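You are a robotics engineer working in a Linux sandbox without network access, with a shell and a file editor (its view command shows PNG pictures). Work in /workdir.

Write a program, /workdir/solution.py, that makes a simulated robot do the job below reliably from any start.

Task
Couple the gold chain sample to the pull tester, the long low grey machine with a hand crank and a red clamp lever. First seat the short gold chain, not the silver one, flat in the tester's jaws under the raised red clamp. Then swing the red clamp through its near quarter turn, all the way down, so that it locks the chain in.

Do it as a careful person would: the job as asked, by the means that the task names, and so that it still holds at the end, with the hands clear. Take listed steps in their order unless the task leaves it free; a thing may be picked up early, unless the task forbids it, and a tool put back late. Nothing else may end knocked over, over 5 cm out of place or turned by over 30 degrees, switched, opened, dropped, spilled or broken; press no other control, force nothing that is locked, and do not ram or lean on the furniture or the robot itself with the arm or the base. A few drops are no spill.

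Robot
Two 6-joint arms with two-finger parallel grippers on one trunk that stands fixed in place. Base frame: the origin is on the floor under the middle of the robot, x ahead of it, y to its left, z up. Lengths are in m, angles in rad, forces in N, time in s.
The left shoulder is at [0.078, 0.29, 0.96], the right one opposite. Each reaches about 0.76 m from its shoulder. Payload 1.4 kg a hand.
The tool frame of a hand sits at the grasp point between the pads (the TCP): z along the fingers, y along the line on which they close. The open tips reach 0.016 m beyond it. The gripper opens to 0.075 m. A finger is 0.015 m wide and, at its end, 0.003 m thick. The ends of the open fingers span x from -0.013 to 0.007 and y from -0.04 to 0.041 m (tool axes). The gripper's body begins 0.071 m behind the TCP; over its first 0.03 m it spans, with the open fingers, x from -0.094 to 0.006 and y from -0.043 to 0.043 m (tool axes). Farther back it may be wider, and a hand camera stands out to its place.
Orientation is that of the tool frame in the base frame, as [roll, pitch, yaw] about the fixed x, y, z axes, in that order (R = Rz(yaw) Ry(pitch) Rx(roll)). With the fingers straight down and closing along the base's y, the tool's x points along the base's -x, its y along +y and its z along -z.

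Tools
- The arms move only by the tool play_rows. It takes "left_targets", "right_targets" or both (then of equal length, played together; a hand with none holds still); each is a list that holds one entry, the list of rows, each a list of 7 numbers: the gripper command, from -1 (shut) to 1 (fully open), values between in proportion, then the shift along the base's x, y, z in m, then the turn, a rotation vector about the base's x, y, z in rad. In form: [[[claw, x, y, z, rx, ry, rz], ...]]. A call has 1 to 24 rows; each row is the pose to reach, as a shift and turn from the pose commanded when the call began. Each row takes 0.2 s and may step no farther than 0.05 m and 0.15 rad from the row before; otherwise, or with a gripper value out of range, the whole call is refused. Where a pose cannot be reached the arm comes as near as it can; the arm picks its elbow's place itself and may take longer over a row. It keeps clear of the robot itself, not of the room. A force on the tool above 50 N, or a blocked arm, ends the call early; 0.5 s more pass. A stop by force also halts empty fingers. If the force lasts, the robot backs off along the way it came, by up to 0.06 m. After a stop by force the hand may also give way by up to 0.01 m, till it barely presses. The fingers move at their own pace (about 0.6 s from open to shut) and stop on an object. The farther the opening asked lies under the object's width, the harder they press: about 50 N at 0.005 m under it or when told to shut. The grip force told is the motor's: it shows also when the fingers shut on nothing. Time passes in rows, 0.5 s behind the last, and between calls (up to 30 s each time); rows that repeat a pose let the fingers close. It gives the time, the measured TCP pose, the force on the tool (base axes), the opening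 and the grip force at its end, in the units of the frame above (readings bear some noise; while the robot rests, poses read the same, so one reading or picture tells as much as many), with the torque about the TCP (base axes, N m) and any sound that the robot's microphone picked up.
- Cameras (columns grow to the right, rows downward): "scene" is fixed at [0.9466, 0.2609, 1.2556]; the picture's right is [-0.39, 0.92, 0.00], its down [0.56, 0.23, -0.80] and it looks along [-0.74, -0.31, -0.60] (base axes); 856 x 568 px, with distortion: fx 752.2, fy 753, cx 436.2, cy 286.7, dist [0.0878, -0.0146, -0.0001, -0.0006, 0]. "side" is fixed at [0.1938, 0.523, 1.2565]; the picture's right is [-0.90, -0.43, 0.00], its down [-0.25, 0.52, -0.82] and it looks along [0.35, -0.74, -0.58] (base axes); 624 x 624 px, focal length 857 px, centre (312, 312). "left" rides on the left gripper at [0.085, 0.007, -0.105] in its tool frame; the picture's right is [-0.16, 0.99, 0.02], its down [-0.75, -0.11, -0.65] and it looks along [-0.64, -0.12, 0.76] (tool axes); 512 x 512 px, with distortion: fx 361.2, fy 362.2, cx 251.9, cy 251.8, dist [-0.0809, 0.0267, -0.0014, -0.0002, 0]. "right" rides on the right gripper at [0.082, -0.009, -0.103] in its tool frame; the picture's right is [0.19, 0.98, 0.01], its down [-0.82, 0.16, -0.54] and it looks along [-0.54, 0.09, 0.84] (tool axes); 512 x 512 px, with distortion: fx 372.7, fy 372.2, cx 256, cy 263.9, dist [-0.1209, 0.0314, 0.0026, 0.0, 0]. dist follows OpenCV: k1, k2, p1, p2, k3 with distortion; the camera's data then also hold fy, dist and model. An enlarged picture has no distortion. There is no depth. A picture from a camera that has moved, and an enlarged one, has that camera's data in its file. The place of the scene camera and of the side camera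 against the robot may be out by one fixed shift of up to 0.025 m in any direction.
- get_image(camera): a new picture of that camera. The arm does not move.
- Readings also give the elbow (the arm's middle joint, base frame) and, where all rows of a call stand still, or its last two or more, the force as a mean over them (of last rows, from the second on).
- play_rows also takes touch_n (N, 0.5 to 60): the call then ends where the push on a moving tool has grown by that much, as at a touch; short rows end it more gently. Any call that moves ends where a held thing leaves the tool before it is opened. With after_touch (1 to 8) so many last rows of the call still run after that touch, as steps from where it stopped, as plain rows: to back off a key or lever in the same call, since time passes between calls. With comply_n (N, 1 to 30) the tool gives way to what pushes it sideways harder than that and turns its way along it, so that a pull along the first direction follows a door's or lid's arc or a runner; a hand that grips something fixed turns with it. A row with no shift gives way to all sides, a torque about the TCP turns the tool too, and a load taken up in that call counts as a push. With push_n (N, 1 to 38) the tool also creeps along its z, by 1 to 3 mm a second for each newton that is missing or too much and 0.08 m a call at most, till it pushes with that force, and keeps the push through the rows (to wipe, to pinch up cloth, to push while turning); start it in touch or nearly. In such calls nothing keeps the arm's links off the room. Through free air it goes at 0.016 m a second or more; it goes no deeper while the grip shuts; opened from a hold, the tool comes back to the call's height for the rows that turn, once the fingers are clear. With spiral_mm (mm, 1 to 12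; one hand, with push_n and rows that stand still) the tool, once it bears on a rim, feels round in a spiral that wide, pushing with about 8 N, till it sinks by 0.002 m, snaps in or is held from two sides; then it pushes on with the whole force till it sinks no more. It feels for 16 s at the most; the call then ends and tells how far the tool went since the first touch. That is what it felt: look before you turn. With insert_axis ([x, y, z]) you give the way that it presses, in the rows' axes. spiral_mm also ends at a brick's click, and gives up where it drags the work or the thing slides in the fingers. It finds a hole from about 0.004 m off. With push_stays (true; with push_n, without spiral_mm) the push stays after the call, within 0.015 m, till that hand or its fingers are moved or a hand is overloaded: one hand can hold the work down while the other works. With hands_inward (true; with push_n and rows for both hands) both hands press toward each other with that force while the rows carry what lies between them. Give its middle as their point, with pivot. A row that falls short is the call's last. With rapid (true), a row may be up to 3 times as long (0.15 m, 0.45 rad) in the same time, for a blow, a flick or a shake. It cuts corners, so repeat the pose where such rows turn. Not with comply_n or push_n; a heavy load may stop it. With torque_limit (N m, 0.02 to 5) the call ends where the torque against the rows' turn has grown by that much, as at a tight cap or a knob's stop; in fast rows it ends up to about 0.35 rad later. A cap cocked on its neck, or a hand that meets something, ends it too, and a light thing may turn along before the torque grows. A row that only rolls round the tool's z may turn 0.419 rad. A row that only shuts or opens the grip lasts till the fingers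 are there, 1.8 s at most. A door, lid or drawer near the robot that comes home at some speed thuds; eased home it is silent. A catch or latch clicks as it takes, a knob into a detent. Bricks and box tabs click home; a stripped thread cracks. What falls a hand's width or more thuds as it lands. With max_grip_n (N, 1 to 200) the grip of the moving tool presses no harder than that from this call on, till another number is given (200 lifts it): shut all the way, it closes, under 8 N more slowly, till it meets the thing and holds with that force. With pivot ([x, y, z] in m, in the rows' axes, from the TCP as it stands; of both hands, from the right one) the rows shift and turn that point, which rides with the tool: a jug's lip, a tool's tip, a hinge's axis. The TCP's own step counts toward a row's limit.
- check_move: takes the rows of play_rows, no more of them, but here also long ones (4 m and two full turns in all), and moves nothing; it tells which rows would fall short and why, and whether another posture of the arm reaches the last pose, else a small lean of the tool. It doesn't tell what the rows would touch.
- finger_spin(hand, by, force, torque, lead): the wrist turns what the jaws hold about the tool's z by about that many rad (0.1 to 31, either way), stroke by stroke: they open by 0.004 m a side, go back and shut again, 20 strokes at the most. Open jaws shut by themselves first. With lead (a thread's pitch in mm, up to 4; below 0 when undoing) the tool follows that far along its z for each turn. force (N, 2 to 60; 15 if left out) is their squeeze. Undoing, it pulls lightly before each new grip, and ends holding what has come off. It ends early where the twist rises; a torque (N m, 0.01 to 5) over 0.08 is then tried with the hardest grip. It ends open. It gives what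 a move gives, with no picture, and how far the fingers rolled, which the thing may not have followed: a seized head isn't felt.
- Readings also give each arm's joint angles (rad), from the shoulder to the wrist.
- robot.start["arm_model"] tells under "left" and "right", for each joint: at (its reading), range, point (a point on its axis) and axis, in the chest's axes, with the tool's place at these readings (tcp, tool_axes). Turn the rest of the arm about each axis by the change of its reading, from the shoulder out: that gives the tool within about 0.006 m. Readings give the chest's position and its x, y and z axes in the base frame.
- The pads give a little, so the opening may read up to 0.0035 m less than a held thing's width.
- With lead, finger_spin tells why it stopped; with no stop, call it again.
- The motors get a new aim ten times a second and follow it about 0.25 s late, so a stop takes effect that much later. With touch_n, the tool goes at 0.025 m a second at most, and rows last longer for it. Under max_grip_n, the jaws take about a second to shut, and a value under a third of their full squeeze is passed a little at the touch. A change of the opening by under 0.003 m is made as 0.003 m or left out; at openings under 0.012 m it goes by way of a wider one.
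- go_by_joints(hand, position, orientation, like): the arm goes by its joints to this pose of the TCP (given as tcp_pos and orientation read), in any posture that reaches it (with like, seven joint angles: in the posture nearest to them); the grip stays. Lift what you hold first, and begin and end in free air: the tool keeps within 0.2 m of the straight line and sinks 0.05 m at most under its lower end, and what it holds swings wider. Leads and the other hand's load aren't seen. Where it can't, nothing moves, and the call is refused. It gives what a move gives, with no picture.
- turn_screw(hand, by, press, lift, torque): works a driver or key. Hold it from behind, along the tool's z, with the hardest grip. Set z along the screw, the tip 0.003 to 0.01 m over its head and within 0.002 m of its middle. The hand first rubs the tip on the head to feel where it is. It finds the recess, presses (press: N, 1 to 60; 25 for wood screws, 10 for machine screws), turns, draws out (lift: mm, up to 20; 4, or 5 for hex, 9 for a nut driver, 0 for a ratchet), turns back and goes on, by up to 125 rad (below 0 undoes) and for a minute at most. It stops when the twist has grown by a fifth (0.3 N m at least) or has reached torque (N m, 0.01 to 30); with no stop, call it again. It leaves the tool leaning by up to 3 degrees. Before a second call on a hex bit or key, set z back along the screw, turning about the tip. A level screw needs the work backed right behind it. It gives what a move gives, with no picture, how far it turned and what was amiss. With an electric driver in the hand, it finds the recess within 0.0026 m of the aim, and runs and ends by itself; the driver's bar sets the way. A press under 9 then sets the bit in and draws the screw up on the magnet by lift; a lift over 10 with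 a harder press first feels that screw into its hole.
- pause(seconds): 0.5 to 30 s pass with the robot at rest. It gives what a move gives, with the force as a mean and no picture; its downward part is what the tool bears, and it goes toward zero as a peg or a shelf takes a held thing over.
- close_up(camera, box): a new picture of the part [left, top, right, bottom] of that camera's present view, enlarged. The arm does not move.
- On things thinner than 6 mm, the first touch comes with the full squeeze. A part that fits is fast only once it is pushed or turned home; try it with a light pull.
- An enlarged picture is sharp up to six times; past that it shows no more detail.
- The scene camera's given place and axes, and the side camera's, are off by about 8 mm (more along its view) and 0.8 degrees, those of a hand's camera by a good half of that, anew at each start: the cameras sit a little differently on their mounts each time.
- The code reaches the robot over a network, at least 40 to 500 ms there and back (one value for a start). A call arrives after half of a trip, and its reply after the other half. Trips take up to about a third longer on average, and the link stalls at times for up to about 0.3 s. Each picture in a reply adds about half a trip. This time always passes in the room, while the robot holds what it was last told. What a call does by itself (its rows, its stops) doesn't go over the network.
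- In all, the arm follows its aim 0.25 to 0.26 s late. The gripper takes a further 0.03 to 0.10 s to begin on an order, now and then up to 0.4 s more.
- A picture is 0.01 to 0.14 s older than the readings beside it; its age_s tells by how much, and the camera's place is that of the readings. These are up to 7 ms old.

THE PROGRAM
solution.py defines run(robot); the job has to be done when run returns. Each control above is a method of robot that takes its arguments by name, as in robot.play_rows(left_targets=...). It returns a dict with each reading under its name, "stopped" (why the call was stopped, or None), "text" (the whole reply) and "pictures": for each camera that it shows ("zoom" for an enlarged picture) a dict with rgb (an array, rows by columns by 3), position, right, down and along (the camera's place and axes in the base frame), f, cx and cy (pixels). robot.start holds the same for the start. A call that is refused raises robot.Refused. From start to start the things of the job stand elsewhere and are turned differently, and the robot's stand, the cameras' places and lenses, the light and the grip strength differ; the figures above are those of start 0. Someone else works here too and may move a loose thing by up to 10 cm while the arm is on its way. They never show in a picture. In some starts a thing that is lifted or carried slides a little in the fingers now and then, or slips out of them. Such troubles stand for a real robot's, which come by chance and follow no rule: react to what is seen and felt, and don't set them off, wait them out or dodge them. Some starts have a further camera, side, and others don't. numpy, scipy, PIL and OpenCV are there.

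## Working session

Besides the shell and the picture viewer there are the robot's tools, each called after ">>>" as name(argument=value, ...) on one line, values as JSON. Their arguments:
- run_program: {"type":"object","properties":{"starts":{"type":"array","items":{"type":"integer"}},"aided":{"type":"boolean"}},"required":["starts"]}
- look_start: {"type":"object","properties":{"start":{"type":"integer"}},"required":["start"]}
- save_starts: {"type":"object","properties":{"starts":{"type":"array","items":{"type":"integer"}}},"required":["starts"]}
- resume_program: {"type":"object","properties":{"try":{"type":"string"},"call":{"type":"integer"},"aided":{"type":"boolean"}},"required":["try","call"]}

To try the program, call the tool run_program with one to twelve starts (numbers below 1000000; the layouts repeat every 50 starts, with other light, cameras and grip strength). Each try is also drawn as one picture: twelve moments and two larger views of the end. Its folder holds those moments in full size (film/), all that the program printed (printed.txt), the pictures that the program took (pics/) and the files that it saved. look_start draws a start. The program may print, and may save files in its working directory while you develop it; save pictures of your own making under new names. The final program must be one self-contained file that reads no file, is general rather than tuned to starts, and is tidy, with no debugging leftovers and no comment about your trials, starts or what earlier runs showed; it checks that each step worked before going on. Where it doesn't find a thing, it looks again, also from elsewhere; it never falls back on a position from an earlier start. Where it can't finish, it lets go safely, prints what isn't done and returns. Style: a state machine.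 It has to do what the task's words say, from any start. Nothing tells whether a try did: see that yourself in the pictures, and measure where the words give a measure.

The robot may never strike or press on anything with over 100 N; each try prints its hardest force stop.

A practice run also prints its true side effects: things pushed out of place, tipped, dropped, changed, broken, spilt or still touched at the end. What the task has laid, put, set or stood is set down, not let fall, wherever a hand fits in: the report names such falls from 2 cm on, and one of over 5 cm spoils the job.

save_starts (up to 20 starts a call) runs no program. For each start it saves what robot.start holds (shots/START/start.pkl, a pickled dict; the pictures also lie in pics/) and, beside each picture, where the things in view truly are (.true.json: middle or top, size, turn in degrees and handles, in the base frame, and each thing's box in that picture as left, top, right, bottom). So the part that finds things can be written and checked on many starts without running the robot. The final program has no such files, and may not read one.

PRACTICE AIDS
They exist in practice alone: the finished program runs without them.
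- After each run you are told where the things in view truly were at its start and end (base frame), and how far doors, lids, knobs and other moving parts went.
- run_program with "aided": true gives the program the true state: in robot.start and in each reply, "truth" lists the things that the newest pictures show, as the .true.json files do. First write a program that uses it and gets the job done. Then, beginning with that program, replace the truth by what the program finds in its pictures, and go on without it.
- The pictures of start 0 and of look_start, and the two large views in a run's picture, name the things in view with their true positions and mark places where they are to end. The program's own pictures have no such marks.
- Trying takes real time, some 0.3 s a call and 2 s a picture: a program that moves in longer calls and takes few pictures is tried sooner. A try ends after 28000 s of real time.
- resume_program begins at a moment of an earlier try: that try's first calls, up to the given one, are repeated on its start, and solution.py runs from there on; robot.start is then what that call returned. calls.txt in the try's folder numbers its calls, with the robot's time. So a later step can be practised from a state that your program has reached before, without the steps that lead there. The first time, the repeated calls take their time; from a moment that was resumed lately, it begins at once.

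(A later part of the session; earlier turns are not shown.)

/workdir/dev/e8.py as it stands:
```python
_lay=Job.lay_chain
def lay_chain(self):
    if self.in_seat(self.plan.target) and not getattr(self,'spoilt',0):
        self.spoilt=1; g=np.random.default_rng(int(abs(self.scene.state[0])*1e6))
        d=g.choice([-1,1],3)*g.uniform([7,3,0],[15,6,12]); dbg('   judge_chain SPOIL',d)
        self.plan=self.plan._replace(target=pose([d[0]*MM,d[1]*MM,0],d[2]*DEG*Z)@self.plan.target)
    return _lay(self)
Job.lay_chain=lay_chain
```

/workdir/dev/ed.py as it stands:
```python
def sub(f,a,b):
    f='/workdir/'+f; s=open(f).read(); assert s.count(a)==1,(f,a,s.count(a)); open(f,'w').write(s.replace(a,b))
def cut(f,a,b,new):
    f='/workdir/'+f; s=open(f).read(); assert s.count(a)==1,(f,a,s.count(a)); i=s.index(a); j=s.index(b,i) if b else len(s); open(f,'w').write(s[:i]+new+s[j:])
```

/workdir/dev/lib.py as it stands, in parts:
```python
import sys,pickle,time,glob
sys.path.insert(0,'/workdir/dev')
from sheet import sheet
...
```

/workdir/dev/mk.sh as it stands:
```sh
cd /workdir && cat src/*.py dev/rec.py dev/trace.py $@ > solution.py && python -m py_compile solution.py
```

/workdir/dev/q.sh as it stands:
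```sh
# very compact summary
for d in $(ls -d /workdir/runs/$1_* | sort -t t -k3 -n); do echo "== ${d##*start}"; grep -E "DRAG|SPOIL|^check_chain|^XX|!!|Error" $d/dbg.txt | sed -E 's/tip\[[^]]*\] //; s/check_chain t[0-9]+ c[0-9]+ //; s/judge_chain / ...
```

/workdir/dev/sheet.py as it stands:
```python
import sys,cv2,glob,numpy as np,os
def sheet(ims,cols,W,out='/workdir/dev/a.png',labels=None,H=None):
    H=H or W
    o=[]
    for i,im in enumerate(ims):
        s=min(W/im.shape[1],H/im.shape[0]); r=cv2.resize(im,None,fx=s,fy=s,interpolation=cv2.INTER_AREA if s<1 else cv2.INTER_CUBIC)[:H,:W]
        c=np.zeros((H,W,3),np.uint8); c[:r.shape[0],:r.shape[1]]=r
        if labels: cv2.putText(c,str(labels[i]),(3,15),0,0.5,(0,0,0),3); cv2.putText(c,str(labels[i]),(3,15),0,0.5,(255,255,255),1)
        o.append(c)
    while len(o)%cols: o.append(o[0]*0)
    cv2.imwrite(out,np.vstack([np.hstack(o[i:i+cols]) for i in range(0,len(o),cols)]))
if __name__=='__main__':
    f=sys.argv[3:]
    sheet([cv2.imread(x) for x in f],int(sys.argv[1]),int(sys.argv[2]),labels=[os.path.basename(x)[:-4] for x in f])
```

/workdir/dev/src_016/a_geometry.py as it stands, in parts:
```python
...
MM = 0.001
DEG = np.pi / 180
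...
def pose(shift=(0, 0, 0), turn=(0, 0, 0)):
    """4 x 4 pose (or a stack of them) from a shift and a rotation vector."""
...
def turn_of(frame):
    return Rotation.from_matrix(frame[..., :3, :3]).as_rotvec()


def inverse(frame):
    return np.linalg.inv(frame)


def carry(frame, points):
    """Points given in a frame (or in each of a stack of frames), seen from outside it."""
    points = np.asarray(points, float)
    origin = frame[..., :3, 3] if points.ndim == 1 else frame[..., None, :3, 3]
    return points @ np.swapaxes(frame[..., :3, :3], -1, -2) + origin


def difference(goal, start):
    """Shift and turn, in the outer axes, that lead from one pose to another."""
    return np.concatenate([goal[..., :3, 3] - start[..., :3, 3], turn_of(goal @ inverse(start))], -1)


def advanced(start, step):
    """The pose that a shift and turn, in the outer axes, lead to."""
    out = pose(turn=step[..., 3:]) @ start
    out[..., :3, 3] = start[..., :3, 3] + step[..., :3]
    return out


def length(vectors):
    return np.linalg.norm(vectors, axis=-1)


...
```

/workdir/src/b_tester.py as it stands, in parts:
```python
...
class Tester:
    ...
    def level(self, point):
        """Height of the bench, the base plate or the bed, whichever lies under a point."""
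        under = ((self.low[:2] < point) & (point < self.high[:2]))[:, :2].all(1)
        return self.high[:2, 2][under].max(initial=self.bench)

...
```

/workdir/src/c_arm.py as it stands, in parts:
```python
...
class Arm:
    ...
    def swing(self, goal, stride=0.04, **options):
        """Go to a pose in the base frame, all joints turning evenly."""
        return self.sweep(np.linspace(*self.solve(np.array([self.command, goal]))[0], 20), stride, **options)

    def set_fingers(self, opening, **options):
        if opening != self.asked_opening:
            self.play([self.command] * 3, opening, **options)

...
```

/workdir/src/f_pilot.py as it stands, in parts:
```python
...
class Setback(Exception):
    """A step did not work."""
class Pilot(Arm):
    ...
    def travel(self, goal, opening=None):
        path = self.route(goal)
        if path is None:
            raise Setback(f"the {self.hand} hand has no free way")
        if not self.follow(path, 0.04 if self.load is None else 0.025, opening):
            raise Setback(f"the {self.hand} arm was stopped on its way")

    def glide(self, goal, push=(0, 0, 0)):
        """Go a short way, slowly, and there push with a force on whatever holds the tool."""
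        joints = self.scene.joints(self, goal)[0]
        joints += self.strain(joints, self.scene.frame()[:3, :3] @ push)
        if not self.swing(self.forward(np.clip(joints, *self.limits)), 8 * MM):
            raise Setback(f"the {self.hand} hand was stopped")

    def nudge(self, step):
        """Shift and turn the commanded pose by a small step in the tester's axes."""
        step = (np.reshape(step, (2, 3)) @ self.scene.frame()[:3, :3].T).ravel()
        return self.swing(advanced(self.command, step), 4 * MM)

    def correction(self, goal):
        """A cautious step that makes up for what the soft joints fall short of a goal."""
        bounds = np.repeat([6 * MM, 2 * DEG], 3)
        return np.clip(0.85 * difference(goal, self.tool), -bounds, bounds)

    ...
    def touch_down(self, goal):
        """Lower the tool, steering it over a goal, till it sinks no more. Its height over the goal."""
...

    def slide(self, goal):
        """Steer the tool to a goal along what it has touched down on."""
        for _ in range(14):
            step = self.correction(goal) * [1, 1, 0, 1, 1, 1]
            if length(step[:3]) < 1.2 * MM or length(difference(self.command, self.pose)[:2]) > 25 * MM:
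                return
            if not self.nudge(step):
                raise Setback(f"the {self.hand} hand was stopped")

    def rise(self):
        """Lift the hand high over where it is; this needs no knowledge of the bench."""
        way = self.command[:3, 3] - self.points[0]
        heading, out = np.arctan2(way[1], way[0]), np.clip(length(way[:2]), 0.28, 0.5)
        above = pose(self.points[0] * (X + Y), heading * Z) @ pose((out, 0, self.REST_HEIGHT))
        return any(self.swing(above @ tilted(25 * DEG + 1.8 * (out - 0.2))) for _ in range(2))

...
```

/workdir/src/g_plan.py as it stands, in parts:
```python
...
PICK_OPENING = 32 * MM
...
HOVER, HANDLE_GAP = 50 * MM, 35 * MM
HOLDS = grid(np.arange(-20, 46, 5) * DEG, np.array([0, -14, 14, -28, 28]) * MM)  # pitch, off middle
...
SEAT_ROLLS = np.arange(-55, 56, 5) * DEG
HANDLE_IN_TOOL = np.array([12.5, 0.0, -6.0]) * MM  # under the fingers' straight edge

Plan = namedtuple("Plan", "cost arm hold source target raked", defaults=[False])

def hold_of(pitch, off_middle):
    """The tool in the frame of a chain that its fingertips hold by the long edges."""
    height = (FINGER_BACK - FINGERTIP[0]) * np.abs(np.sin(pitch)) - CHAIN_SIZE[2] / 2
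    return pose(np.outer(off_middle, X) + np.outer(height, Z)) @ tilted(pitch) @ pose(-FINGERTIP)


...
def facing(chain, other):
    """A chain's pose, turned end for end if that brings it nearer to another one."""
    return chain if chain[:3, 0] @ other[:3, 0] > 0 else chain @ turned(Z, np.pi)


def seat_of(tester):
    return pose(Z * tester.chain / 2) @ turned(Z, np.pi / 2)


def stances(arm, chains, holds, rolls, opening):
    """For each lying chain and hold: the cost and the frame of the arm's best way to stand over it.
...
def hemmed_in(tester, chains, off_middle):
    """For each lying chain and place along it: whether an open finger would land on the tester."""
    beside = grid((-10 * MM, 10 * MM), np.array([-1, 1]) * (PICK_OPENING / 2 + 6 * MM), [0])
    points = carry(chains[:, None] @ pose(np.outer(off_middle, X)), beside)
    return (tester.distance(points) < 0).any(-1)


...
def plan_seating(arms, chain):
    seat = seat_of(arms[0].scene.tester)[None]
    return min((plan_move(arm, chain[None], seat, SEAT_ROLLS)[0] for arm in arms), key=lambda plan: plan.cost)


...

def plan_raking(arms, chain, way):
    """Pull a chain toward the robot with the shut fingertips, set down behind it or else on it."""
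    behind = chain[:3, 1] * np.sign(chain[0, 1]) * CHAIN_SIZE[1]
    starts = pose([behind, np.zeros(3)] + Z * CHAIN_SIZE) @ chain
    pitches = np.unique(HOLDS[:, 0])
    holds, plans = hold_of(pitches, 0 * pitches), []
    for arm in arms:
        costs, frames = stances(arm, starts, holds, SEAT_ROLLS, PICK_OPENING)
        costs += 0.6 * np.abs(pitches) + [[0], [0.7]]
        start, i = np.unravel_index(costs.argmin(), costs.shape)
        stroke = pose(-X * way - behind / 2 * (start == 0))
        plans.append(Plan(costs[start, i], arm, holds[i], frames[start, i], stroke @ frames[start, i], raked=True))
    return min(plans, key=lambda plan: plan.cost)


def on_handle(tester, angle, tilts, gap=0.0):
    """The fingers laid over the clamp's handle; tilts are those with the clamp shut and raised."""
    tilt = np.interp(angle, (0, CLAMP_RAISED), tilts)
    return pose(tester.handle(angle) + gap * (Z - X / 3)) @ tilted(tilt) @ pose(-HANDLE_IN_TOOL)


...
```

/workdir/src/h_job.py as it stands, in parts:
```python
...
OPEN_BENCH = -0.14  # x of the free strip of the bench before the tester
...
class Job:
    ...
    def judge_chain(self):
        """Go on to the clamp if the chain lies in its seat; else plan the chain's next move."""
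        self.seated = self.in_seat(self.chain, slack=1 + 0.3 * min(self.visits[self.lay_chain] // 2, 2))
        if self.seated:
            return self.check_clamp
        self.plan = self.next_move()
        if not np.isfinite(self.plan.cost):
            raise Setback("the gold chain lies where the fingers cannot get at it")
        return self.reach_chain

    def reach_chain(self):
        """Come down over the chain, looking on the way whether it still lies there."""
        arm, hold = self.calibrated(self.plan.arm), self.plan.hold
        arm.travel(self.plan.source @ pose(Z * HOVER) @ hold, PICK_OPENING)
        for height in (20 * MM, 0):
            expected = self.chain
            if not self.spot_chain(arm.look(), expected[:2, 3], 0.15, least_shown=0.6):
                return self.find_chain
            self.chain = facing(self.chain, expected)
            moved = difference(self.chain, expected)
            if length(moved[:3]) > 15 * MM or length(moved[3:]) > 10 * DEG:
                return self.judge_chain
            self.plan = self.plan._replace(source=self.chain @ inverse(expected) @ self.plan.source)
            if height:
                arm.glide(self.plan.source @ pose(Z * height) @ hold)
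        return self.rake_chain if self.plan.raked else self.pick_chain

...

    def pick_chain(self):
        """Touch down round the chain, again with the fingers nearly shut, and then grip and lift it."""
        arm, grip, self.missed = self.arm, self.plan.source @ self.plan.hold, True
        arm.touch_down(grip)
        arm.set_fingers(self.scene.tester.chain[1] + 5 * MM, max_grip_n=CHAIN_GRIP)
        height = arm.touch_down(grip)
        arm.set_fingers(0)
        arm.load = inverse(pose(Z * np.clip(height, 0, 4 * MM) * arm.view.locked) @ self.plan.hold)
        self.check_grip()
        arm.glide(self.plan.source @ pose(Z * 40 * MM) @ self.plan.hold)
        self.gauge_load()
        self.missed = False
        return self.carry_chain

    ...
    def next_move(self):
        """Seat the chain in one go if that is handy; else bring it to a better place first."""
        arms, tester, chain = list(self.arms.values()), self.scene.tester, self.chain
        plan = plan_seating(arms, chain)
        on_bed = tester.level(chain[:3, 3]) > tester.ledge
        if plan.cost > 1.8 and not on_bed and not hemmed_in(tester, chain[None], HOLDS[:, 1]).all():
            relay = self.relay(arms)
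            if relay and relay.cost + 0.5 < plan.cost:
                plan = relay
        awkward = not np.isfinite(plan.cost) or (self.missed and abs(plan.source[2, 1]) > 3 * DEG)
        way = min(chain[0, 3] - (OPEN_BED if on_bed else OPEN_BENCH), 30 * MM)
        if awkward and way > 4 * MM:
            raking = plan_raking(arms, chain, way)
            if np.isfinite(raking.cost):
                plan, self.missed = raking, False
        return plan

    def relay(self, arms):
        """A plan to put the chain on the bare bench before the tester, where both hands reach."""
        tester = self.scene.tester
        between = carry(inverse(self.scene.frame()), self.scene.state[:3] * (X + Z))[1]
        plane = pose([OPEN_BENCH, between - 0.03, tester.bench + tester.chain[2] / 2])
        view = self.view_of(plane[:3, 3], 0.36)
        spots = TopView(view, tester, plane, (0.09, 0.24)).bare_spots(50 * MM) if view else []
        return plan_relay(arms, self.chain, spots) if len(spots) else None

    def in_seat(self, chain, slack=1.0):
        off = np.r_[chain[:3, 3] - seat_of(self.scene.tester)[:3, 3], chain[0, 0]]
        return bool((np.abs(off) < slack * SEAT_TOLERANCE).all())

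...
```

>>> run_program(starts=[25,20,23,71,121,76], aided=true)

```text
start 25: the program ran to its end; ended at 242 s after 160 calls; force stops 0; side effects: none; picture: runs/024_start25/film.png
truly, at the start (base frame, m): chain test length middle [0.45, 0.09, 0.779], turned 122.0 degrees; pull tester jaws top [0.63, -0.086, 0.825], turned -96.0 degrees; pull tester clamp middle [0.661, -0.089, 0.901], turned to 80.0 degrees (shut 0.0, open 80.0); pull tester crank middle [0.611, -0.307, 0.836], turned to 0.0 degrees (shut 0.0, open 360.0); chain test length middle [0.591, 0.362, 0.779], turned -96.0 degrees; green pass tub middle [0.503, -0.594, 0.804], turned -116.0 degrees; pull tester power switch middle [0.652, 0.001, 0.878], turned to -0.0 degrees (shut 0.0, open 24.0)
truly, at the end (base frame, m): chain test length middle [0.63, -0.09, 0.829], turned 82.0 degrees; pull tester jaws top [0.63, -0.086, 0.825], turned -96.0 degrees; pull tester clamp middle [0.61, -0.084, 0.846], turned to 0.2 degrees (shut 0.0, open 80.0); pull tester crank middle [0.611, -0.307, 0.836], turned to 0.0 degrees (shut 0.0, open 360.0); green pass tub middle [0.503, -0.594, 0.804], turned -116.0 degrees
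truly, parts that move: pull tester clamp turns from 0 (shut) to 80 (open) degrees: 80 at the start, 0.2 to 80 on the way, 0.2 at the end; pull tester crank turns from 0 (shut) to 360 (open) degrees: 0 at the start, 0 to 0 on the way, 0 at the end; pull tester power switch turns from 0 (shut) to 24 (open) degrees: -0 at the start, -0 to -0 on the way, -0 at the end
Setback in pick_chain: the right hand was stopped.
Done: the gold chain lies in the jaws and the red clamp is down on it.

start 20: the program ran to its end; ended at 155 s after 96 calls; force stops 0; side effects: none; picture: runs/024_start20/film.png
truly, at the start (base frame, m): chain test length middle [0.426, 0.094, 0.723], turned 124.0 degrees; pull tester jaws top [0.603, -0.087, 0.768], turned -95.0 degrees; pull tester clamp middle [0.635, -0.09, 0.844], turned to 80.0 degrees (shut 0.0, open 80.0); chain test length middle [0.532, 0.52, 0.723], turned -95.0 degrees; pull tester crank middle [0.585, -0.312, 0.778], turned to 0.0 degrees (shut 0.0, open 360.0); pull tester power switch middle [0.625, 0.002, 0.819], turned to -0.0 degrees (shut 0.0, open 24.0)
truly, at the end (base frame, m): chain test length middle [0.601, -0.09, 0.771], turned 83.0 degrees; pull tester jaws top [0.603, -0.087, 0.768], turned -95.0 degrees; pull tester clamp middle [0.582, -0.085, 0.788], turned to 0.2 degrees (shut 0.0, open 80.0); green pass tub middle [0.474, -0.516, 0.745], turned -123.0 degrees
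truly, parts that move: pull tester clamp turns from 0 (shut) to 80 (open) degrees: 80 at the start, 0.2 to 80 on the way, 0.2 at the end; pull tester crank turns from 0 (shut) to 360 (open) degrees: 0 at the start, 0 to 0 on the way, 0 at the end; pull tester power switch turns from 0 (shut) to 24 (open) degrees: -0 at the start, -0 to -0 on the way, -0 at the end
Done: the gold chain lies in the jaws and the red clamp is down on it.

start 23: the program ran to its end; ended at 217 s after 117 calls; force stops 0; side effects: none; picture: runs/024_start23/film.png
truly, at the start (base frame, m): chain test length middle [0.525, 0.26, 0.719], turned -103.0 degrees; pull tester jaws top [0.584, 0.022, 0.764], turned -84.0 degrees; pull tester clamp middle [0.612, 0.025, 0.831], turned to 80.0 degrees (shut 0.0, open 80.0); pull tester power switch middle [0.587, 0.101, 0.813], turned to -0.0 degrees (shut 0.0, open 24.0); chain test length middle [0.498, 0.377, 0.719], turned -84.0 degrees; pull tester crank middle [0.609, -0.174, 0.775], turned to 0.0 degrees (shut 0.0, open 360.0); magnifying glass middle [0.629, 0.414, 0.726], turned -63.0 degrees; green pass tub middle [0.525, -0.39, 0.741], turned -72.0 degrees; nickel tester power switch middle [0.478, 0.638, 0.804], turned to -0.0 degrees (shut 0.0, open 24.0)
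truly, at the end (base frame, m): chain test length middle [0.562, 0.023, 0.766], turned 90.0 degrees; pull tester jaws top [0.584, 0.022, 0.764], turned -84.0 degrees; pull tester clamp middle [0.612, 0.025, 0.831], turned to 80.0 degrees (shut 0.0, open 80.0); pull tester power switch middle [0.587, 0.101, 0.813], turned to -0.0 degrees (shut 0.0, open 24.0); pull tester crank middle [0.609, -0.174, 0.775], turned to 0.0 degrees (shut 0.0, open 360.0); bead hank middle [0.79, 0.019, 0.757], turned 22.0 degrees; open parts bin middle [0.796, 0.021, 0.753], turned -67.0 degrees; bead hank middle [0.807, 0.026, 0.733], turned 24.0 degrees; velvet cloth middle [0.776, 0.224, 0.717], its own corners [[0.674, 0.322, 0.72], [0.704, 0.106, 0.717], [0.871, 0.127, 0.718], [0.84, 0.343, 0.717]], 100% lying open; bead hank middle [0.849, -0.113, 0.757], turned 9.0 degrees; open parts bin middle [0.855, -0.112, 0.753], turned -85.0 degrees; bead hank middle [0.867, -0.111, 0.733], turned 8.0 degrees; chain test length middle [0.498, 0.377, 0.719], turned -84.0 degrees; magnifying glass middle [0.629, 0.414, 0.726], turned -63.0 degrees; green pass tub middle [0.525, -0.39, 0.741], turned -72.0 degrees; bead hank middle [0.864, -0.258, 0.757], turned 12.0 degrees
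truly, parts that move: pull tester clamp turns from 0 (shut) to 80 (open) degrees: 80 at the start, 80 to 80 on the way, 80 at the end; pull tester power switch turns from 0 (shut) to 24 (open) degrees: -0 at the start, -0 to -0 on the way, -0 at the end; pull tester crank turns from 0 (shut) to 360 (open) degrees: 0 at the start, 0 to 0 on the way, 0 at the end; nickel tester power switch turns from 0 (shut) to 24 (open) degrees: -0 at the start, -0 to -0 on the way, -0 at the end; nickel tester test button slides from 0 (shut) to 4 (open) mm: -0 at the start, -0 to -0 on the way, -0 at the end
Setback in pick_chain: the gold chain is not held by its edges.
Setback in pick_chain: the gold chain is not held by its edges.
Setback in pick_chain: the gold chain is not held by its edges.

start 71: the program ran to its end; ended at 193 s after 150 calls; force stops 0; side effects: none; picture: runs/024_start71/film.png
truly, at the start (base frame, m): chain test length middle [0.501, 0.126, 0.64], turned 95.0 degrees; pull tester jaws top [0.572, -0.01, 0.681], turned -88.0 degrees; pull tester clamp middle [0.602, -0.009, 0.75], turned to 80.0 degrees (shut 0.0, open 80.0); pull tester power switch middle [0.581, 0.074, 0.727], turned to -0.0 degrees (shut 0.0, open 24.0); pull tester crank middle [0.583, -0.217, 0.689], turned to 0.0 degrees (shut 0.0, open 360.0); chain test length middle [0.421, 0.453, 0.64], turned -88.0 degrees; green pass tub middle [0.508, -0.409, 0.658], turned -37.0 degrees
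truly, at the end (base frame, m): chain test length middle [0.573, -0.012, 0.683], turned 94.0 degrees; pull tester jaws top [0.572, -0.01, 0.681], turned -88.0 degrees; pull tester clamp middle [0.553, -0.01, 0.698], turned to 0.1 degrees (shut 0.0, open 80.0)
truly, parts that move: pull tester clamp turns from 0 (shut) to 80 (open) degrees: 80 at the start, 0.1 to 80 on the way, 0.1 at the end; pull tester power switch turns from 0 (shut) to 24 (open) degrees: -0 at the start, -0 to -0 on the way, -0 at the end; pull tester crank turns from 0 (shut) to 360 (open) degrees: 0 at the start, 0 to 0 on the way, 0 at the end
Setback in lay_chain: the gold chain does not get down to its place.
Done: the gold chain lies in the jaws and the red clamp is down on it.

start 121: the program ran to its end; ended at 355 s after 237 calls; force stops 0; side effects: none; picture: runs/024_start121/film.png
truly, at the start (base frame, m): chain test length middle [0.501, 0.126, 0.64], turned 95.0 degrees; pull tester jaws top [0.572, -0.01, 0.681], turned -88.0 degrees; pull tester clamp middle [0.602, -0.009, 0.75], turned to 80.0 degrees (shut 0.0, open 80.0); pull tester power switch middle [0.581, 0.074, 0.727], turned to -0.0 degrees (shut 0.0, open 24.0); pull tester crank middle [0.583, -0.217, 0.689], turned to 0.0 degrees (shut 0.0, open 360.0)
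truly, at the end (base frame, m): chain test length middle [0.571, -0.013, 0.683], turned 91.0 degrees; pull tester jaws top [0.572, -0.01, 0.681], turned -88.0 degrees; pull tester clamp middle [0.553, -0.01, 0.698], turned to 0.2 degrees (shut 0.0, open 80.0)
truly, parts that move: pull tester clamp turns from 0 (shut) to 80 (open) degrees: 80 at the start, 0.2 to 80 on the way, 0.2 at the end; pull tester power switch turns from 0 (shut) to 24 (open) degrees: -0 at the start, -0 to -0 on the way, -0 at the end; pull tester crank turns from 0 (shut) to 360 (open) degrees: 0 at the start, 0 to 0 on the way, 0 at the end
Setback in pick_chain: the gold chain is not held by its edges.
Setback in pick_chain: the gold chain is not held by its edges.
Done: the gold chain lies in the jaws and the red clamp is down on it.

start 76: the program ran to its end; ended at 169 s after 126 calls; force stops 0; side effects: none; picture: runs/024_start76/film.png
truly, at the start (base frame, m): chain test length middle [0.557, 0.13, 0.771], turned -86.0 degrees; pull tester jaws top [0.617, -0.064, 0.82], turned -94.0 degrees; pull tester clamp middle [0.648, -0.067, 0.896], turned to 80.0 degrees (shut 0.0, open 80.0); pull tester crank middle [0.604, -0.284, 0.833], turned to 0.0 degrees (shut 0.0, open 360.0); chain test length middle [0.52, 0.492, 0.771], turned -94.0 degrees; green pass tub middle [0.512, -0.574, 0.794], turned -62.0 degrees; magnifying glass middle [0.706, 0.452, 0.777], turned -104.0 degrees; pull tester power switch middle [0.636, 0.022, 0.876], turned to -0.0 degrees (shut 0.0, open 24.0)
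truly, at the end (base frame, m): chain test length middle [0.593, -0.07, 0.823], turned -100.0 degrees; pull tester jaws top [0.617, -0.064, 0.82], turned -94.0 degrees; pull tester clamp middle [0.648, -0.067, 0.896], turned to 80.0 degrees (shut 0.0, open 80.0); pull tester power switch middle [0.636, 0.022, 0.876], turned to -0.0 degrees (shut 0.0, open 24.0); bead hank middle [0.864, -0.108, 0.813], turned -6.0 degrees; open parts bin middle [0.872, -0.109, 0.81], turned -96.0 degrees; bead hank middle [0.884, -0.11, 0.786], turned -4.0 degrees; bead hank middle [0.882, -0.279, 0.813], turned -2.0 degrees; chain test length middle [0.52, 0.492, 0.771], turned -94.0 degrees; open parts bin middle [0.89, -0.28, 0.81], turned -96.0 degrees; velvet cloth middle [0.874, 0.135, 0.768], its own corners [[0.782, 0.264, 0.772], [0.771, 0.02, 0.768], [0.958, 0.009, 0.769], [0.969, 0.253, 0.768]], 100% lying open; bead hank middle [0.902, -0.281, 0.786], turned -3.0 degrees
truly, parts that move: pull tester clamp turns from 0 (shut) to 80 (open) degrees: 80 at the start, 80 to 80 on the way, 80 at the end; pull tester crank turns from 0 (shut) to 360 (open) degrees: 0 at the start, 0 to 0 on the way, 0 at the end; pull tester power switch turns from 0 (shut) to 24 (open) degrees: -0 at the start, -0 to -0 on the way, -0 at the end
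Setback in judge_chain: the gold chain lies where the fingers cannot get at it.
Setback in judge_chain: the gold chain lies where the fingers cannot get at it.
Setback in judge_chain: the gold chain lies where the fingers cannot get at it.
```

```bash
cd /workdir && sh dev/q.sh 024
```

```text
== 20
   SPOIL [-11.4   5.2  -5.5]
r chain(-11.7 6.2 3.0 85) TRUE (-10.4 5.7 2.9 84) h6
r chain(-2.1 -2.4 3.0 90) TRUE (-1.6 -3.6 2.9 88) h6
== 23
   SPOIL [12.7 -5.6 -8.6]
l chain(13.0 -5.9 2.9 80) TRUE (13.6 -4.4 2.3 81) h5
   DRAG plan l 1.75 pitch 25 off 0 roll 35
l chain(-21.6 1.8 2.9 83) TRUE (-21.7 3.6 2.3 84) h5
XX pick_chain ('the gold chain is not held by its edges') t121 c71 l chain(-20.3 0.6 0.6 84) TRUE (-21.7 3.6 2.3 84) h5
XX pick_chain ('the gold chain is not held by its edges') t166 c93 l chain(-21.7 1.7 0.5 84) TRUE (-21.7 3.6 2.3 84) h5
XX pick_chain ('the gold chain is not held by its edges') t211 c115 l chain(-20.3 1.5 0.7 83) TRUE (-21.7 3.6 2.3 84) h5
== 25
   SPOIL [ 12.4  -4.7 -10.2]
r chain(5.0 -3.3 3.1 80) TRUE (4.6 -3.7 3.6 80) h7
   DRAG plan r 1.15 pitch 25 off 0 roll -40
r chain(-28.7 -7.9 3.0 80) TRUE (-29.1 -9.1 3.6 81) h7
  !! play_rows 81 stopped in row 8 (right hand): the held thing left the tool; the commanded pose is now the measured one
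XX pick_chain ('the right hand was stopped') t121 c82 r chain(-39.6 -9.5 24.4 80) TRUE (-33.8 -11.6 3.6 80) h7
r chain(0.5 -3.1 3.0 89) TRUE (0.6 -4.1 3.6 88) h7
== 71
   DRAG plan l 0.85 pitch 5 off 0 roll 40
l chain(-71.4 141.9 -41.2 94) TRUE (-71.8 141.4 -40.7 93) h5
   DRAG plan l 0.63 pitch 0 off 0 roll 30
l chain(-111.2 147.2 -41.2 96) TRUE (-110.6 146.9 -40.7 95) h5
   SPOIL [12.1 -5.9 11. ]
XX lay_chain ('the gold chain does not get down to its place') t90 c73 l chain(14.9 -12.5 36.3 101) TRUE (9.3 -14.8 36.3 101) h11
  !! play_rows 116 ["left hand out of reach, approached as far as the arm can: row 1 (row 1: the arm can't take that pose from this posture; short by 
l chain(0.7 -3.3 2.7 92) TRUE (0.8 -2.4 2.3 92) h5
== 76
   DRAG plan l 0.52 pitch 0 off 0 roll -20
l chain(-113.7 189.2 -49.3 99) TRUE (-113.1 187.5 -49.5 99) h6
   SPOIL [-8.8 -3.6 -2.4]
l chain(-8.5 -2.0 3.2 88) TRUE (-7.9 -1.3 2.5 87) h7
   DRAG plan r 0.69 pitch 10 off 0 roll -30
r chain(-15.4 -4.2 3.2 85) TRUE (-15.6 -4.9 2.5 86) h7
   DRAG plan r 0.61 pitch 15 off 0 roll -25
r chain(-23.9 -6.3 3.2 84) TRUE (-23.5 -7.5 2.5 84) h7
== 121
   DRAG plan l 0.85 pitch 5 off 0 roll 40
l chain(-67.6 140.8 -41.3 94) TRUE (-67.8 140.3 -40.7 94) h5
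   DRAG plan l 0.80 pitch -5 off 0 roll -35
   DRAG plan l 0.81 pitch 10 off 0 roll 35
l chain(-72.8 141.5 -41.2 95) TRUE (-72.8 140.5 -40.7 94) h5
   DRAG plan l 0.57 pitch -10 off 0 roll -15
l chain(-77.4 142.6 -41.2 95) TRUE (-76.8 141.6 -40.7 95) h5
   SPOIL [14.4  3.7 -3.4]
l chain(14.0 3.6 2.7 88) TRUE (14.1 4.1 2.3 88) h5
   DRAG plan l 1.41 pitch 15 off 0 roll 50
```

```bash
cd /workdir && f(){ sed -E 's/tip\[[^]]*\] //; s/judge_chain //; s/  +/ /g; s/Setback//' | cut -c1-150; }; echo 23; grep -A60 '^rake_chain' runs/024_start23/dbg.txt | grep -E "plan|touch" | f; echo 25; grep -A60 '^rake_chain' runs/024_start25/dbg.txt | grep -E "plan|touch|^pick" | f; echo 121;  grep -A300 'SPOIL' runs/024_start121/dbg.txt | grep -E "plan|^check_chain|^XX|^pick" | f; python dev/sheet.py 3 500 runs/024_start23/film/0[68]* runs/024_start23/film/10*; ls runs/024_start23/film
```

```text
23
 plan l 1.37 pitch 25 off 14 roll 10 -> 20 at (0.0 0.0 4.9 90)
 touch_down [ 1.2 -1.1 -2.5 -0.3 -0.2 0.2] F[10.4 -6. 3.4] strain 12.7 TRUE (-21.7 3.6 2.3 84) h5
 touch_down [ 1.4 -1.4 -3.3 -0.3 -0.3 -0. ] F[ 2.9 -2.3 5.5] strain 16.0 TRUE (-21.7 3.6 2.3 84) h5
 plan l 1.79 pitch 15 off 0 roll 10 -> 25 at (0.0 0.0 5.4 90)
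 touch_down [ 0.7 -0.9 -2.8 -0.2 -0.1 0.2] F[ 2. -1.2 2.8] strain 12.3 TRUE (-21.7 3.6 2.3 84) h5
 touch_down [ 0. -0.7 -3.5 -0.1 -0.3 0.1] F[ 3.5 -3.2 4.5] strain 15.6 TRUE (-21.7 3.6 2.3 84) h5
 plan l 2.32 pitch 20 off 14 roll 10 -> 30 at (0.0 0.0 5.8 90)
 touch_down [ 1.2 -1.7 -3.4 -0.4 -0.5 -0.1] F[-6.3 2.8 1.9] strain 10.4 TRUE (-21.7 3.6 2.3 84) h5
 touch_down [ 1.1 -0.9 -3.4 -0. -0.5 -0.2] F[ 0. -1.2 4.3] strain 14.4 TRUE (-21.7 3.6 2.3 84) h5
25
 plan r 1.59 pitch 30 off 28 roll -10 -> -20 at (0.0 0.0 5.1 90)
 touch_down [ 0.4 0.3 -5.2 0.2 -0. 0. ] F[-2.8 -0.7 2.8] strain 12.0 TRUE (-29.1 -9.1 3.6 81) h7
 touch_down [-4.3 0.6 -4.6 0. 0.9 0.5] F[1.3 0.4 6.5] strain 16.3 TRUE (-31.1 -9.3 3.6 84) h7
 plan r 1.70 pitch 20 off 14 roll -10 -> -20 at (0.0 0.0 5.1 90)
 plan r 1.70 pitch 20 off 14 roll -10 -> -20 at (0.0 0.0 5.1 90)
 plan r 1.96 pitch 30 off 28 roll -10 -> -20 at (0.0 0.0 5.1 90)
 touch_down [-0. 0.4 -4.1 0. 0. 0. ] F[4.7 2.3 5.8] strain 10.0 TRUE (-33.8 -11.6 3.6 80) h7
 touch_down [-0.5 -0. -3.7 0.1 -0.2 0.2] F[-4.6 -1.6 2.3] strain 14.5 TRUE (-33.8 -11.6 3.6 80) h7
pick_chain t183 c121 r op12.3 chain(-40.6 -6.4 28.7 80) TRUE (-42.5 -15.5 30.6 79) h10
 touch_down [ 3.9 2.5 0.4 0.6 -0.9 0.1] F[5.1 2.1 2.9] strain 9.3 TRUE (0.5 -3.1 6.6 91) h15
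121
check_chain t159 c113 l op21.7 chain(14.0 3.6 2.7 88) TRUE (14.1 4.1 2.3 88) h5
 DRAG plan l 1.41 pitch 15 off 0 roll 50 -> 50 at (-9.5 3.4 12.6 88)
check_chain t188 c139 l op31.9 chain(-24.4 4.9 2.7 90) TRUE (-23.9 5.5 2.3 90) h5
 plan r 1.02 pitch 15 off 0 roll -10 -> -20 at (0.0 0.0 4.7 90)
XX pick_chain ('the gold chain is not held by its edges') t225 c156 r op25.4 chain(-24.9 6.3 -0.1 89) TRUE (-23.9 5.5 2.3 90) h5
 plan l 1.19 pitch 20 off 0 roll 10 -> 25 at (0.0 0.0 5.2 90)
XX pick_chain ('the gold chain is not held by its edges') t272 c180 l op26.0 chain(-23.3 4.9 0.4 90) TRUE (-23.9 5.5 2.3 90) h5
 plan l 1.41 pitch 20 off 0 roll 10 -> 25 at (0.0 0.0 5.2 90)
pick_chain t303 c203 l op12.1 chain(-31.7 12.5 31.6 90) TRUE (-31.7 10.8 30.3 89) h6
check_chain t321 c219 l op21.1 chain(-1.7 -3.9 2.7 89) TRUE (-1.2 -3.4 2.3 89) h5
00_0s.png
01_24s.png
02_36s.png
03_54s.png
04_71s.png
05_81s.png
06_100s.png
07_114s.png
08_138s.png
09_168s.png
10_188s.png
11_217s.png
```

```bash
cd /workdir && f(){ sed -E 's/tip\[[^]]*\] //; s/judge_chain //; s/  +/ /g; s/Setback//; s/ -> .*//' | cut -c1-140; }; for s in 121 71 76; do grep -A6 DRAG runs/024_start$s/dbg.txt | grep -E "DRAG|touch|slide" | f | head -10; done
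```

```text
 DRAG plan l 0.85 pitch 5 off 0 roll 40
 touch_down [ 0.1 -0.1 -1.4 0.8 -0.1 0.3] F[-5.4 -0.1 9.9] strain 11.5 TRUE (-65.9 138.2 -40.7 93) h5
 slide [32.8 -2.8 -1.4 -1.1 -0.5 -0.6] F[2.3 0.5 1. ] strain [26.5 -7.7 20.5] TRUE (-65.9 138.2 -40.7 93) h5
 DRAG plan l 0.80 pitch -5 off 0 roll -35
 DRAG plan l 0.81 pitch 10 off 0 roll 35
 touch_down [-0.6 -0.2 -1.4 0.8 -0.4 0.3] F[-9.7 2.7 12. ] strain 11.8 TRUE (-67.8 140.3 -40.7 94) h5
 slide [33. -3.3 -1. -1.4 -1. -0.6] F[ 2.9 -0.1 -1.1] strain [26.2 -4.6 21.1] TRUE (-67.8 140.3 -40.7 94) h5
 DRAG plan l 0.57 pitch -10 off 0 roll -15
 touch_down [ 0.5 -0.9 -7.4 -0.3 0.2 -0. ] F[-4.4 1.9 10.1] strain 12.7 TRUE (-72.8 140.5 -40.7 94) h5
 slide [34.3 -0.9 -7.6 0.1 -1.7 0.7] F[1.5 2.6 6.7] strain [29.6 -2.3 21.4] TRUE (-72.8 140.5 -40.7 94) h5
 DRAG plan l 0.85 pitch 5 off 0 roll 40
 touch_down [-0.1 0.5 -1.4 1. -0.5 0.4] F[-8. 3.1 8.5] strain 10.6 TRUE (-65.9 138.2 -40.7 93) h5
 slide [31.5 -3.2 -1.5 -1.4 -0.3 -0.4] F[ 4.9 -1.8 -0.9] strain [24.8 -7.5 19. ] TRUE (-65.9 138.2 -40.7 93) h5
 DRAG plan l 0.63 pitch 0 off 0 roll 30
 touch_down [-0.6 0.7 -1.8 0.4 0.2 0.1] F[-7.2 2.7 9.2] strain 10.4 TRUE (-71.8 141.4 -40.7 93) h5
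 slide [-0.4 1. -7.7 0.1 0.2 0.2] F[ 3. -1.2 0.7] strain [16.6 -2.9 12. ] TRUE (-102.7 144.6 -40.7 95) h5
 DRAG plan l 0.52 pitch 0 off 0 roll -20
 touch_down [ 1.8 0.3 0.7 -0.2 -0.3 -0.1] F[-4.9 1.2 2.7] strain 9.2 TRUE (-74.1 189.3 -49.5 98) h6
 slide [-0.9 -0.8 -5.2 -0. -0.2 0. ] F[ 6.3 -1.2 -0.3] strain [17.7 -3.3 10.9] TRUE (-106.0 187.0 -49.5 99) h6
 DRAG plan r 0.69 pitch 10 off 0 roll -30
 touch_down [ 2.2 1. -9.3 0.5 -0.8 -0. ] F[-7.4 -2.5 1.9] strain 10.0 TRUE (-7.9 -1.3 2.5 87) h7
 slide [16. 1.4 -9.6 0.4 -0.9 0.3] F[6. 3.2 1.8] strain [24.5 10.1 17.7] TRUE (-7.9 -1.3 2.5 87) h7
 DRAG plan r 0.61 pitch 15 off 0 roll -25
 touch_down [ 0.5 -0.7 -8.6 0.1 -0.2 -0. ] F[4.5 3.4 4.6] strain 11.9 TRUE (-15.6 -4.9 2.5 86) h7
 slide [ 6.5 1.3 -8.8 0.5 -0.9 0.1] F[8. 2.7 1.7] strain [27.1 3.6 19.6] TRUE (-15.6 -4.9 2.5 86) h7
```

```bash
cd /workdir && cat > /tmp/p.py <<'E'
import sys; sys.path.insert(0,'/workdir/dev')
from ed import *
cut('src/g_plan.py','def plan_raking(arms','def on_handle(tester','''def plan_shove(arms, chain, goal):
    """Slide a chain toward a goal with the shut fingertips, set against its side or else on top."""
    tester = arms[0].scene.tester
    move = inverse(chain) @ facing(goal, chain)
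    lever = SWIVEL_RADIUS ** 2 * turn_of(move)[2] / (move[1, 3] or 1e-6)
    part = X * np.clip(lever, -28 * MM, 28 * MM)
    way = (carry(move, part) - part) * (X + Y)
    beside = -np.sign(way[1]) * SHOVE_GAP * Y
    footing = tester.level(carry(chain, part + 1.6 * beside)) >= tester.level(chain[:3, 3])
    starts = chain @ pose([part + 1.4 * beside, part] + Z * tester.chain)
    strokes = np.array([way - 0.4 * beside, way]) @ chain[:3, :3].T
    penalties = [[0 if footing and abs(way[1]) > abs(way[0]) else np.inf], [0.7]]
    pitches = np.unique(HOLDS[:, 0])
    holds, plans = hold_of(pitches, 0 * pitches), []
    for arm in arms:
        costs, frames = stances(arm, starts, holds, SEAT_ROLLS, 0)
        costs += 0.6 * np.abs(pitches) + penalties
        start, i = best = np.unravel_index(costs.argmin(), costs.shape)
        plans.append(Plan(costs[best], arm, holds[i], frames[best], pose(strokes[start]) @ frames[best], True))
    return min(plans, key=lambda plan: plan.cost)


''')
sub('src/g_plan.py','source target raked"','source target shoved"')
sub('src/g_plan.py','HANDLE_IN_TOOL =','''SHOVE_GAP = 11.5 * MM    # from a chain's middle line to shut fingertips that touch its side
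SWIVEL_RADIUS = 30 * MM  # tells how much a chain turns when it is pushed off its middle
HANDLE_IN_TOOL =''')
cut('src/h_job.py','''        arm.travel(self.plan.source @ pose(Z * HOVER) @ hold, PICK_OPENING)''','''            expected = self.chain''','''        arm.travel(self.plan.source @ pose(Z * HOVER) @ hold, 0 if self.plan.shoved else PICK_OPENING)
        for height in [20 * MM] if self.plan.shoved else [20 * MM, 0]:
''')
cut('src/h_job.py','''        return self.rake_chain if''','''    def pick_chain''','''        return self.shove_chain if self.plan.shoved else self.pick_chain

    def shove_chain(self):
        """Slide the chain with the shut fingertips: into its seat, or out to where it can be gripped."""
        arm, source = self.arm, self.plan.source
        if arm.touch_down(source @ self.plan.hold) > 8 * MM:
            raise Setback("the fingertips do not get down to the gold chain")
        arm.slide(self.plan.target @ self.plan.hold)
        arm.glide(pose(Z * 20 * MM) @ arm.tool)
        arm.glide(pose(source[:3, 2] * 45 * MM) @ arm.tool)
        arm.set_fingers(PICK_OPENING)
        return self.check_chain

''')
sub('src/h_job.py','''        arm.touch_down(grip)
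        arm.set_fingers(self''','''        if not self.on_bed():
            arm.touch_down(grip)
        arm.set_fingers(self''')
sub('src/h_job.py','''        self.seated = self.in_seat(self.chain, slack=1 + 0.3 * min(self.visits[self.lay_chain] // 2, 2))
''','''        moves = self.visits[self.lay_chain] + self.visits[self.shove_chain]
        self.seated = self.in_seat(self.chain, slack=np.interp(moves, (3, 8), (1, 1.5)))
''')
cut('src/h_job.py','''        plan = plan_seating(arms, chain)
''','''    def relay(self''','''        plan = plan_seating(arms, chain)
        awkward = self.missed and abs(plan.source[2, 1]) > 3 * DEG
        if self.on_bed():
            goal, awkward = seat_of(tester), awkward or self.in_seat(chain, slack=3.5)
        else:
            goal = pose(X * np.clip(OPEN_BENCH - chain[0, 3], -30 * MM, 30 * MM)) @ chain
            if plan.cost > 1.8 and not hemmed_in(tester, chain[None], HOLDS[:, 1]).all():
                relay = self.relay(arms)
                plan = relay if relay and relay.cost + 0.5 < plan.cost else plan
        if awkward or not np.isfinite(plan.cost):
            shove, self.missed = plan_shove(arms, chain, goal), False
            plan = shove if np.isfinite(shove.cost) else plan
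        return plan

''')
sub('src/h_job.py','''    def in_seat(self''','''    def on_bed(self):
        return self.scene.tester.level(self.chain[:3, 3]) > self.scene.tester.ledge

    def in_seat(self''')
cut('src/f_pilot.py','    def slide(self','    def rise(self','''    def slide(self, goal):
        """Steer the tool to a goal along what it has touched down on, pressing less where it sticks."""
        for _ in range(20):
            step, before = self.correction(goal), self.pose
            strain = length(difference(self.command, self.pose)[:2])
            if length(step[:2]) < 1.2 * MM or strain > 45 * MM:
                break
            step[2] = 2 * MM * (strain > 15 * MM)
            if not self.nudge(step):
                raise Setback(f"the {self.hand} hand was stopped")
        slack = difference(self.pose, self.command) * [1, 1, 0, 1, 1, 1]
        if length(slack[:2]) > 6 * MM:
            self.swing(advanced(self.command, 0.8 * slack), 8 * MM)

'''.replace('step, before = self.correction(goal), self.pose','step = self.correction(goal)'))
sub('dev/trace.py','p.raked','p.shoved'); sub('dev/trace.py','rake_chain','shove_chain')
E
python /tmp/p.py; sh dev/mk.sh dev/e8.py && echo ok
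```

```text
ok
```

>>> run_program(starts=[25,23,121,76], aided=true)

```text
start 25: the program ran to its end; ended at 142 s after 90 calls; force stops 0; side effects: none; picture: runs/025_start25/film.png
truly, at the start (base frame, m): chain test length middle [0.45, 0.09, 0.779], turned 122.0 degrees; pull tester jaws top [0.63, -0.086, 0.825], turned -96.0 degrees; pull tester clamp middle [0.661, -0.089, 0.901], turned to 80.0 degrees (shut 0.0, open 80.0); pull tester crank middle [0.611, -0.307, 0.836], turned to 0.0 degrees (shut 0.0, open 360.0); chain test length middle [0.591, 0.362, 0.779], turned -96.0 degrees; green pass tub middle [0.503, -0.594, 0.804], turned -116.0 degrees; pull tester power switch middle [0.652, 0.001, 0.878], turned to -0.0 degrees (shut 0.0, open 24.0)
truly, at the end (base frame, m): chain test length middle [0.631, -0.09, 0.829], turned 91.0 degrees; pull tester jaws top [0.63, -0.086, 0.825], turned -96.0 degrees; pull tester clamp middle [0.61, -0.084, 0.846], turned to 0.2 degrees (shut 0.0, open 80.0); pull tester crank middle [0.611, -0.307, 0.836], turned to 0.0 degrees (shut 0.0, open 360.0); green pass tub middle [0.503, -0.594, 0.804], turned -116.0 degrees
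truly, parts that move: pull tester clamp turns from 0 (shut) to 80 (open) degrees: 80 at the start, 0.1 to 80 on the way, 0.2 at the end; pull tester crank turns from 0 (shut) to 360 (open) degrees: 0 at the start, 0 to 0 on the way, 0 at the end; pull tester power switch turns from 0 (shut) to 24 (open) degrees: -0 at the start, -0 to -0 on the way, -0 at the end
Done: the gold chain lies in the jaws and the red clamp is down on it.

start 23: the program ran to its end; ended at 183 s after 115 calls; force stops 0; side effects: none; picture: runs/025_start23/film.png
truly, at the start (base frame, m): chain test length middle [0.525, 0.26, 0.719], turned -103.0 degrees; pull tester jaws top [0.584, 0.022, 0.764], turned -84.0 degrees; pull tester clamp middle [0.612, 0.025, 0.831], turned to 80.0 degrees (shut 0.0, open 80.0); pull tester power switch middle [0.587, 0.101, 0.813], turned to -0.0 degrees (shut 0.0, open 24.0); chain test length middle [0.498, 0.377, 0.719], turned -84.0 degrees; pull tester crank middle [0.609, -0.174, 0.775], turned to 0.0 degrees (shut 0.0, open 360.0); magnifying glass middle [0.629, 0.414, 0.726], turned -63.0 degrees; green pass tub middle [0.525, -0.39, 0.741], turned -72.0 degrees; nickel tester power switch middle [0.478, 0.638, 0.804], turned to -0.0 degrees (shut 0.0, open 24.0)
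truly, at the end (base frame, m): chain test length middle [0.58, 0.025, 0.766], turned 94.0 degrees; pull tester jaws top [0.584, 0.022, 0.764], turned -84.0 degrees; pull tester clamp middle [0.566, 0.02, 0.782], turned to 0.2 degrees (shut 0.0, open 80.0); nickel tester power switch middle [0.478, 0.638, 0.804], turned to -0.0 degrees (shut 0.0, open 24.0)
truly, parts that move: pull tester clamp turns from 0 (shut) to 80 (open) degrees: 80 at the start, 0.1 to 80 on the way, 0.2 at the end; pull tester power switch turns from 0 (shut) to 24 (open) degrees: -0 at the start, -0 to -0 on the way, -0 at the end; pull tester crank turns from 0 (shut) to 360 (open) degrees: 0 at the start, 0 to 0 on the way, 0 at the end; nickel tester power switch turns from 0 (shut) to 24 (open) degrees: -0 at the start, -0 to -0 on the way, -0 at the end; nickel tester test button slides from 0 (shut) to 4 (open) mm: -0 at the start, -0 to -0 on the way, -0 at the end
Done: the gold chain lies in the jaws and the red clamp is down on it.

start 121: the program ran to its end; ended at 163 s after 120 calls; force stops 0; side effects: none; picture: runs/025_start121/film.png
truly, at the start (base frame, m): chain test length middle [0.501, 0.126, 0.64], turned 95.0 degrees; pull tester jaws top [0.572, -0.01, 0.681], turned -88.0 degrees; pull tester clamp middle [0.602, -0.009, 0.75], turned to 80.0 degrees (shut 0.0, open 80.0); pull tester power switch middle [0.581, 0.074, 0.727], turned to -0.0 degrees (shut 0.0, open 24.0); pull tester crank middle [0.583, -0.217, 0.689], turned to 0.0 degrees (shut 0.0, open 360.0)
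truly, at the end (base frame, m): chain test length middle [0.571, -0.012, 0.683], turned 97.0 degrees; pull tester jaws top [0.572, -0.01, 0.681], turned -88.0 degrees; pull tester clamp middle [0.553, -0.01, 0.698], turned to 0.2 degrees (shut 0.0, open 80.0)
truly, parts that move: pull tester clamp turns from 0 (shut) to 80 (open) degrees: 80 at the start, 0.2 to 80 on the way, 0.2 at the end; pull tester power switch turns from 0 (shut) to 24 (open) degrees: -0 at the start, -0 to -0 on the way, -0 at the end; pull tester crank turns from 0 (shut) to 360 (open) degrees: 0 at the start, 0 to 0 on the way, 0 at the end
Done: the gold chain lies in the jaws and the red clamp is down on it.

start 76: the program ran to its end; ended at 227 s after 173 calls; force stops 0; side effects: none; picture: runs/025_start76/film.png
truly, at the start (base frame, m): chain test length middle [0.557, 0.13, 0.771], turned -86.0 degrees; pull tester jaws top [0.617, -0.064, 0.82], turned -94.0 degrees; pull tester clamp middle [0.648, -0.067, 0.896], turned to 80.0 degrees (shut 0.0, open 80.0); pull tester crank middle [0.604, -0.284, 0.833], turned to 0.0 degrees (shut 0.0, open 360.0); chain test length middle [0.52, 0.492, 0.771], turned -94.0 degrees; green pass tub middle [0.512, -0.574, 0.794], turned -62.0 degrees; magnifying glass middle [0.706, 0.452, 0.777], turned -104.0 degrees; pull tester power switch middle [0.636, 0.022, 0.876], turned to -0.0 degrees (shut 0.0, open 24.0)
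truly, at the end (base frame, m): chain test length middle [0.615, -0.067, 0.823], turned 86.0 degrees; pull tester jaws top [0.617, -0.064, 0.82], turned -94.0 degrees; pull tester clamp middle [0.597, -0.063, 0.841], turned to 0.0 degrees (shut 0.0, open 80.0); chain test length middle [0.52, 0.492, 0.771], turned -94.0 degrees; pull tester crank middle [0.604, -0.284, 0.833], turned to 0.0 degrees (shut 0.0, open 360.0); green pass tub middle [0.512, -0.574, 0.794], turned -62.0 degrees
truly, parts that move: pull tester clamp turns from 0 (shut) to 80 (open) degrees: 80 at the start, -0 to 80 on the way, 0 at the end; pull tester crank turns from 0 (shut) to 360 (open) degrees: 0 at the start, 0 to 0 on the way, 0 at the end; pull tester power switch turns from 0 (shut) to 24 (open) degrees: -0 at the start, -0 to -0 on the way, -0 at the end
Setback in reach_chain: the left hand has no free way.
Done: the gold chain lies in the jaws and the red clamp is down on it.
```

```bash
cd /workdir && sh dev/q.sh 025 130 14
```

```text
== 23
   SPOIL [-10.2  -5.2   5.2]
l chain(-6.9 -7.1 2.9 96) TRUE (-6.7 -6.1 2.3 96) h5
   DRAG plan l 0.35 pitch 25 off 0 roll 5
l chain(3.1 -7.7 2.9 87) TRUE (3.4 -6.3 2.3 88) h5
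   DRAG plan l 1.24 pitch 10 off 0 roll 25
l chain(-3.3 2.2 2.9 87) TRUE (-3.6 3.6 2.3 88) h5
== 25
   SPOIL [-8.8 -4.7 11.3]
r chain(-2.5 -3.3 3.1 102) TRUE (-2.4 -4.4 3.6 101) h7
   DRAG plan r 0.35 pitch 0 off 0 roll 20
r chain(0.6 -3.9 3.1 97) TRUE (1.6 -4.0 3.6 97) h7
== 76
   DRAG plan l 0.39 pitch 0 off 0 roll -5
XX reach_chain ('the left hand has no free way') t17 c10 l chain(-74.5 190.6 -49.2 98) TRUE (-74.1 189.3 -49.5 98) h6
   DRAG plan l 0.50 pitch 0 off 0 roll -15
l chain(-74.6 190.9 -49.3 98) TRUE (-122.9 265.9 -49.5 97) h6
   SPOIL [-11.2  -5.3  -2.9]
l chain(-13.4 -3.8 3.2 88) TRUE (-12.7 -3.7 2.5 87) h7
   DRAG plan r 0.49 pitch 5 off 0 roll -25
r chain(7.2 -3.4 3.2 90) TRUE (7.4 -4.2 2.5 89) h7
   DRAG plan r 0.81 pitch 10 off 0 roll -35
r chain(-2.1 -2.4 3.2 90) TRUE (-1.7 -2.9 2.5 90) h7
== 121
   DRAG plan l 0.32 pitch -5 off 0 roll -10
l chain(-86.5 137.6 -41.2 93) TRUE (-85.0 136.9 -40.7 94) h5
   SPOIL [9.5 3.8 7.4]
l chain(8.4 2.4 2.7 96) TRUE (9.0 2.3 2.3 96) h5
   DRAG plan r 0.70 pitch 0 off 0 roll -35
r chain(-1.0 -1.7 2.7 94) TRUE (-0.2 -2.4 2.3 94) h5
```

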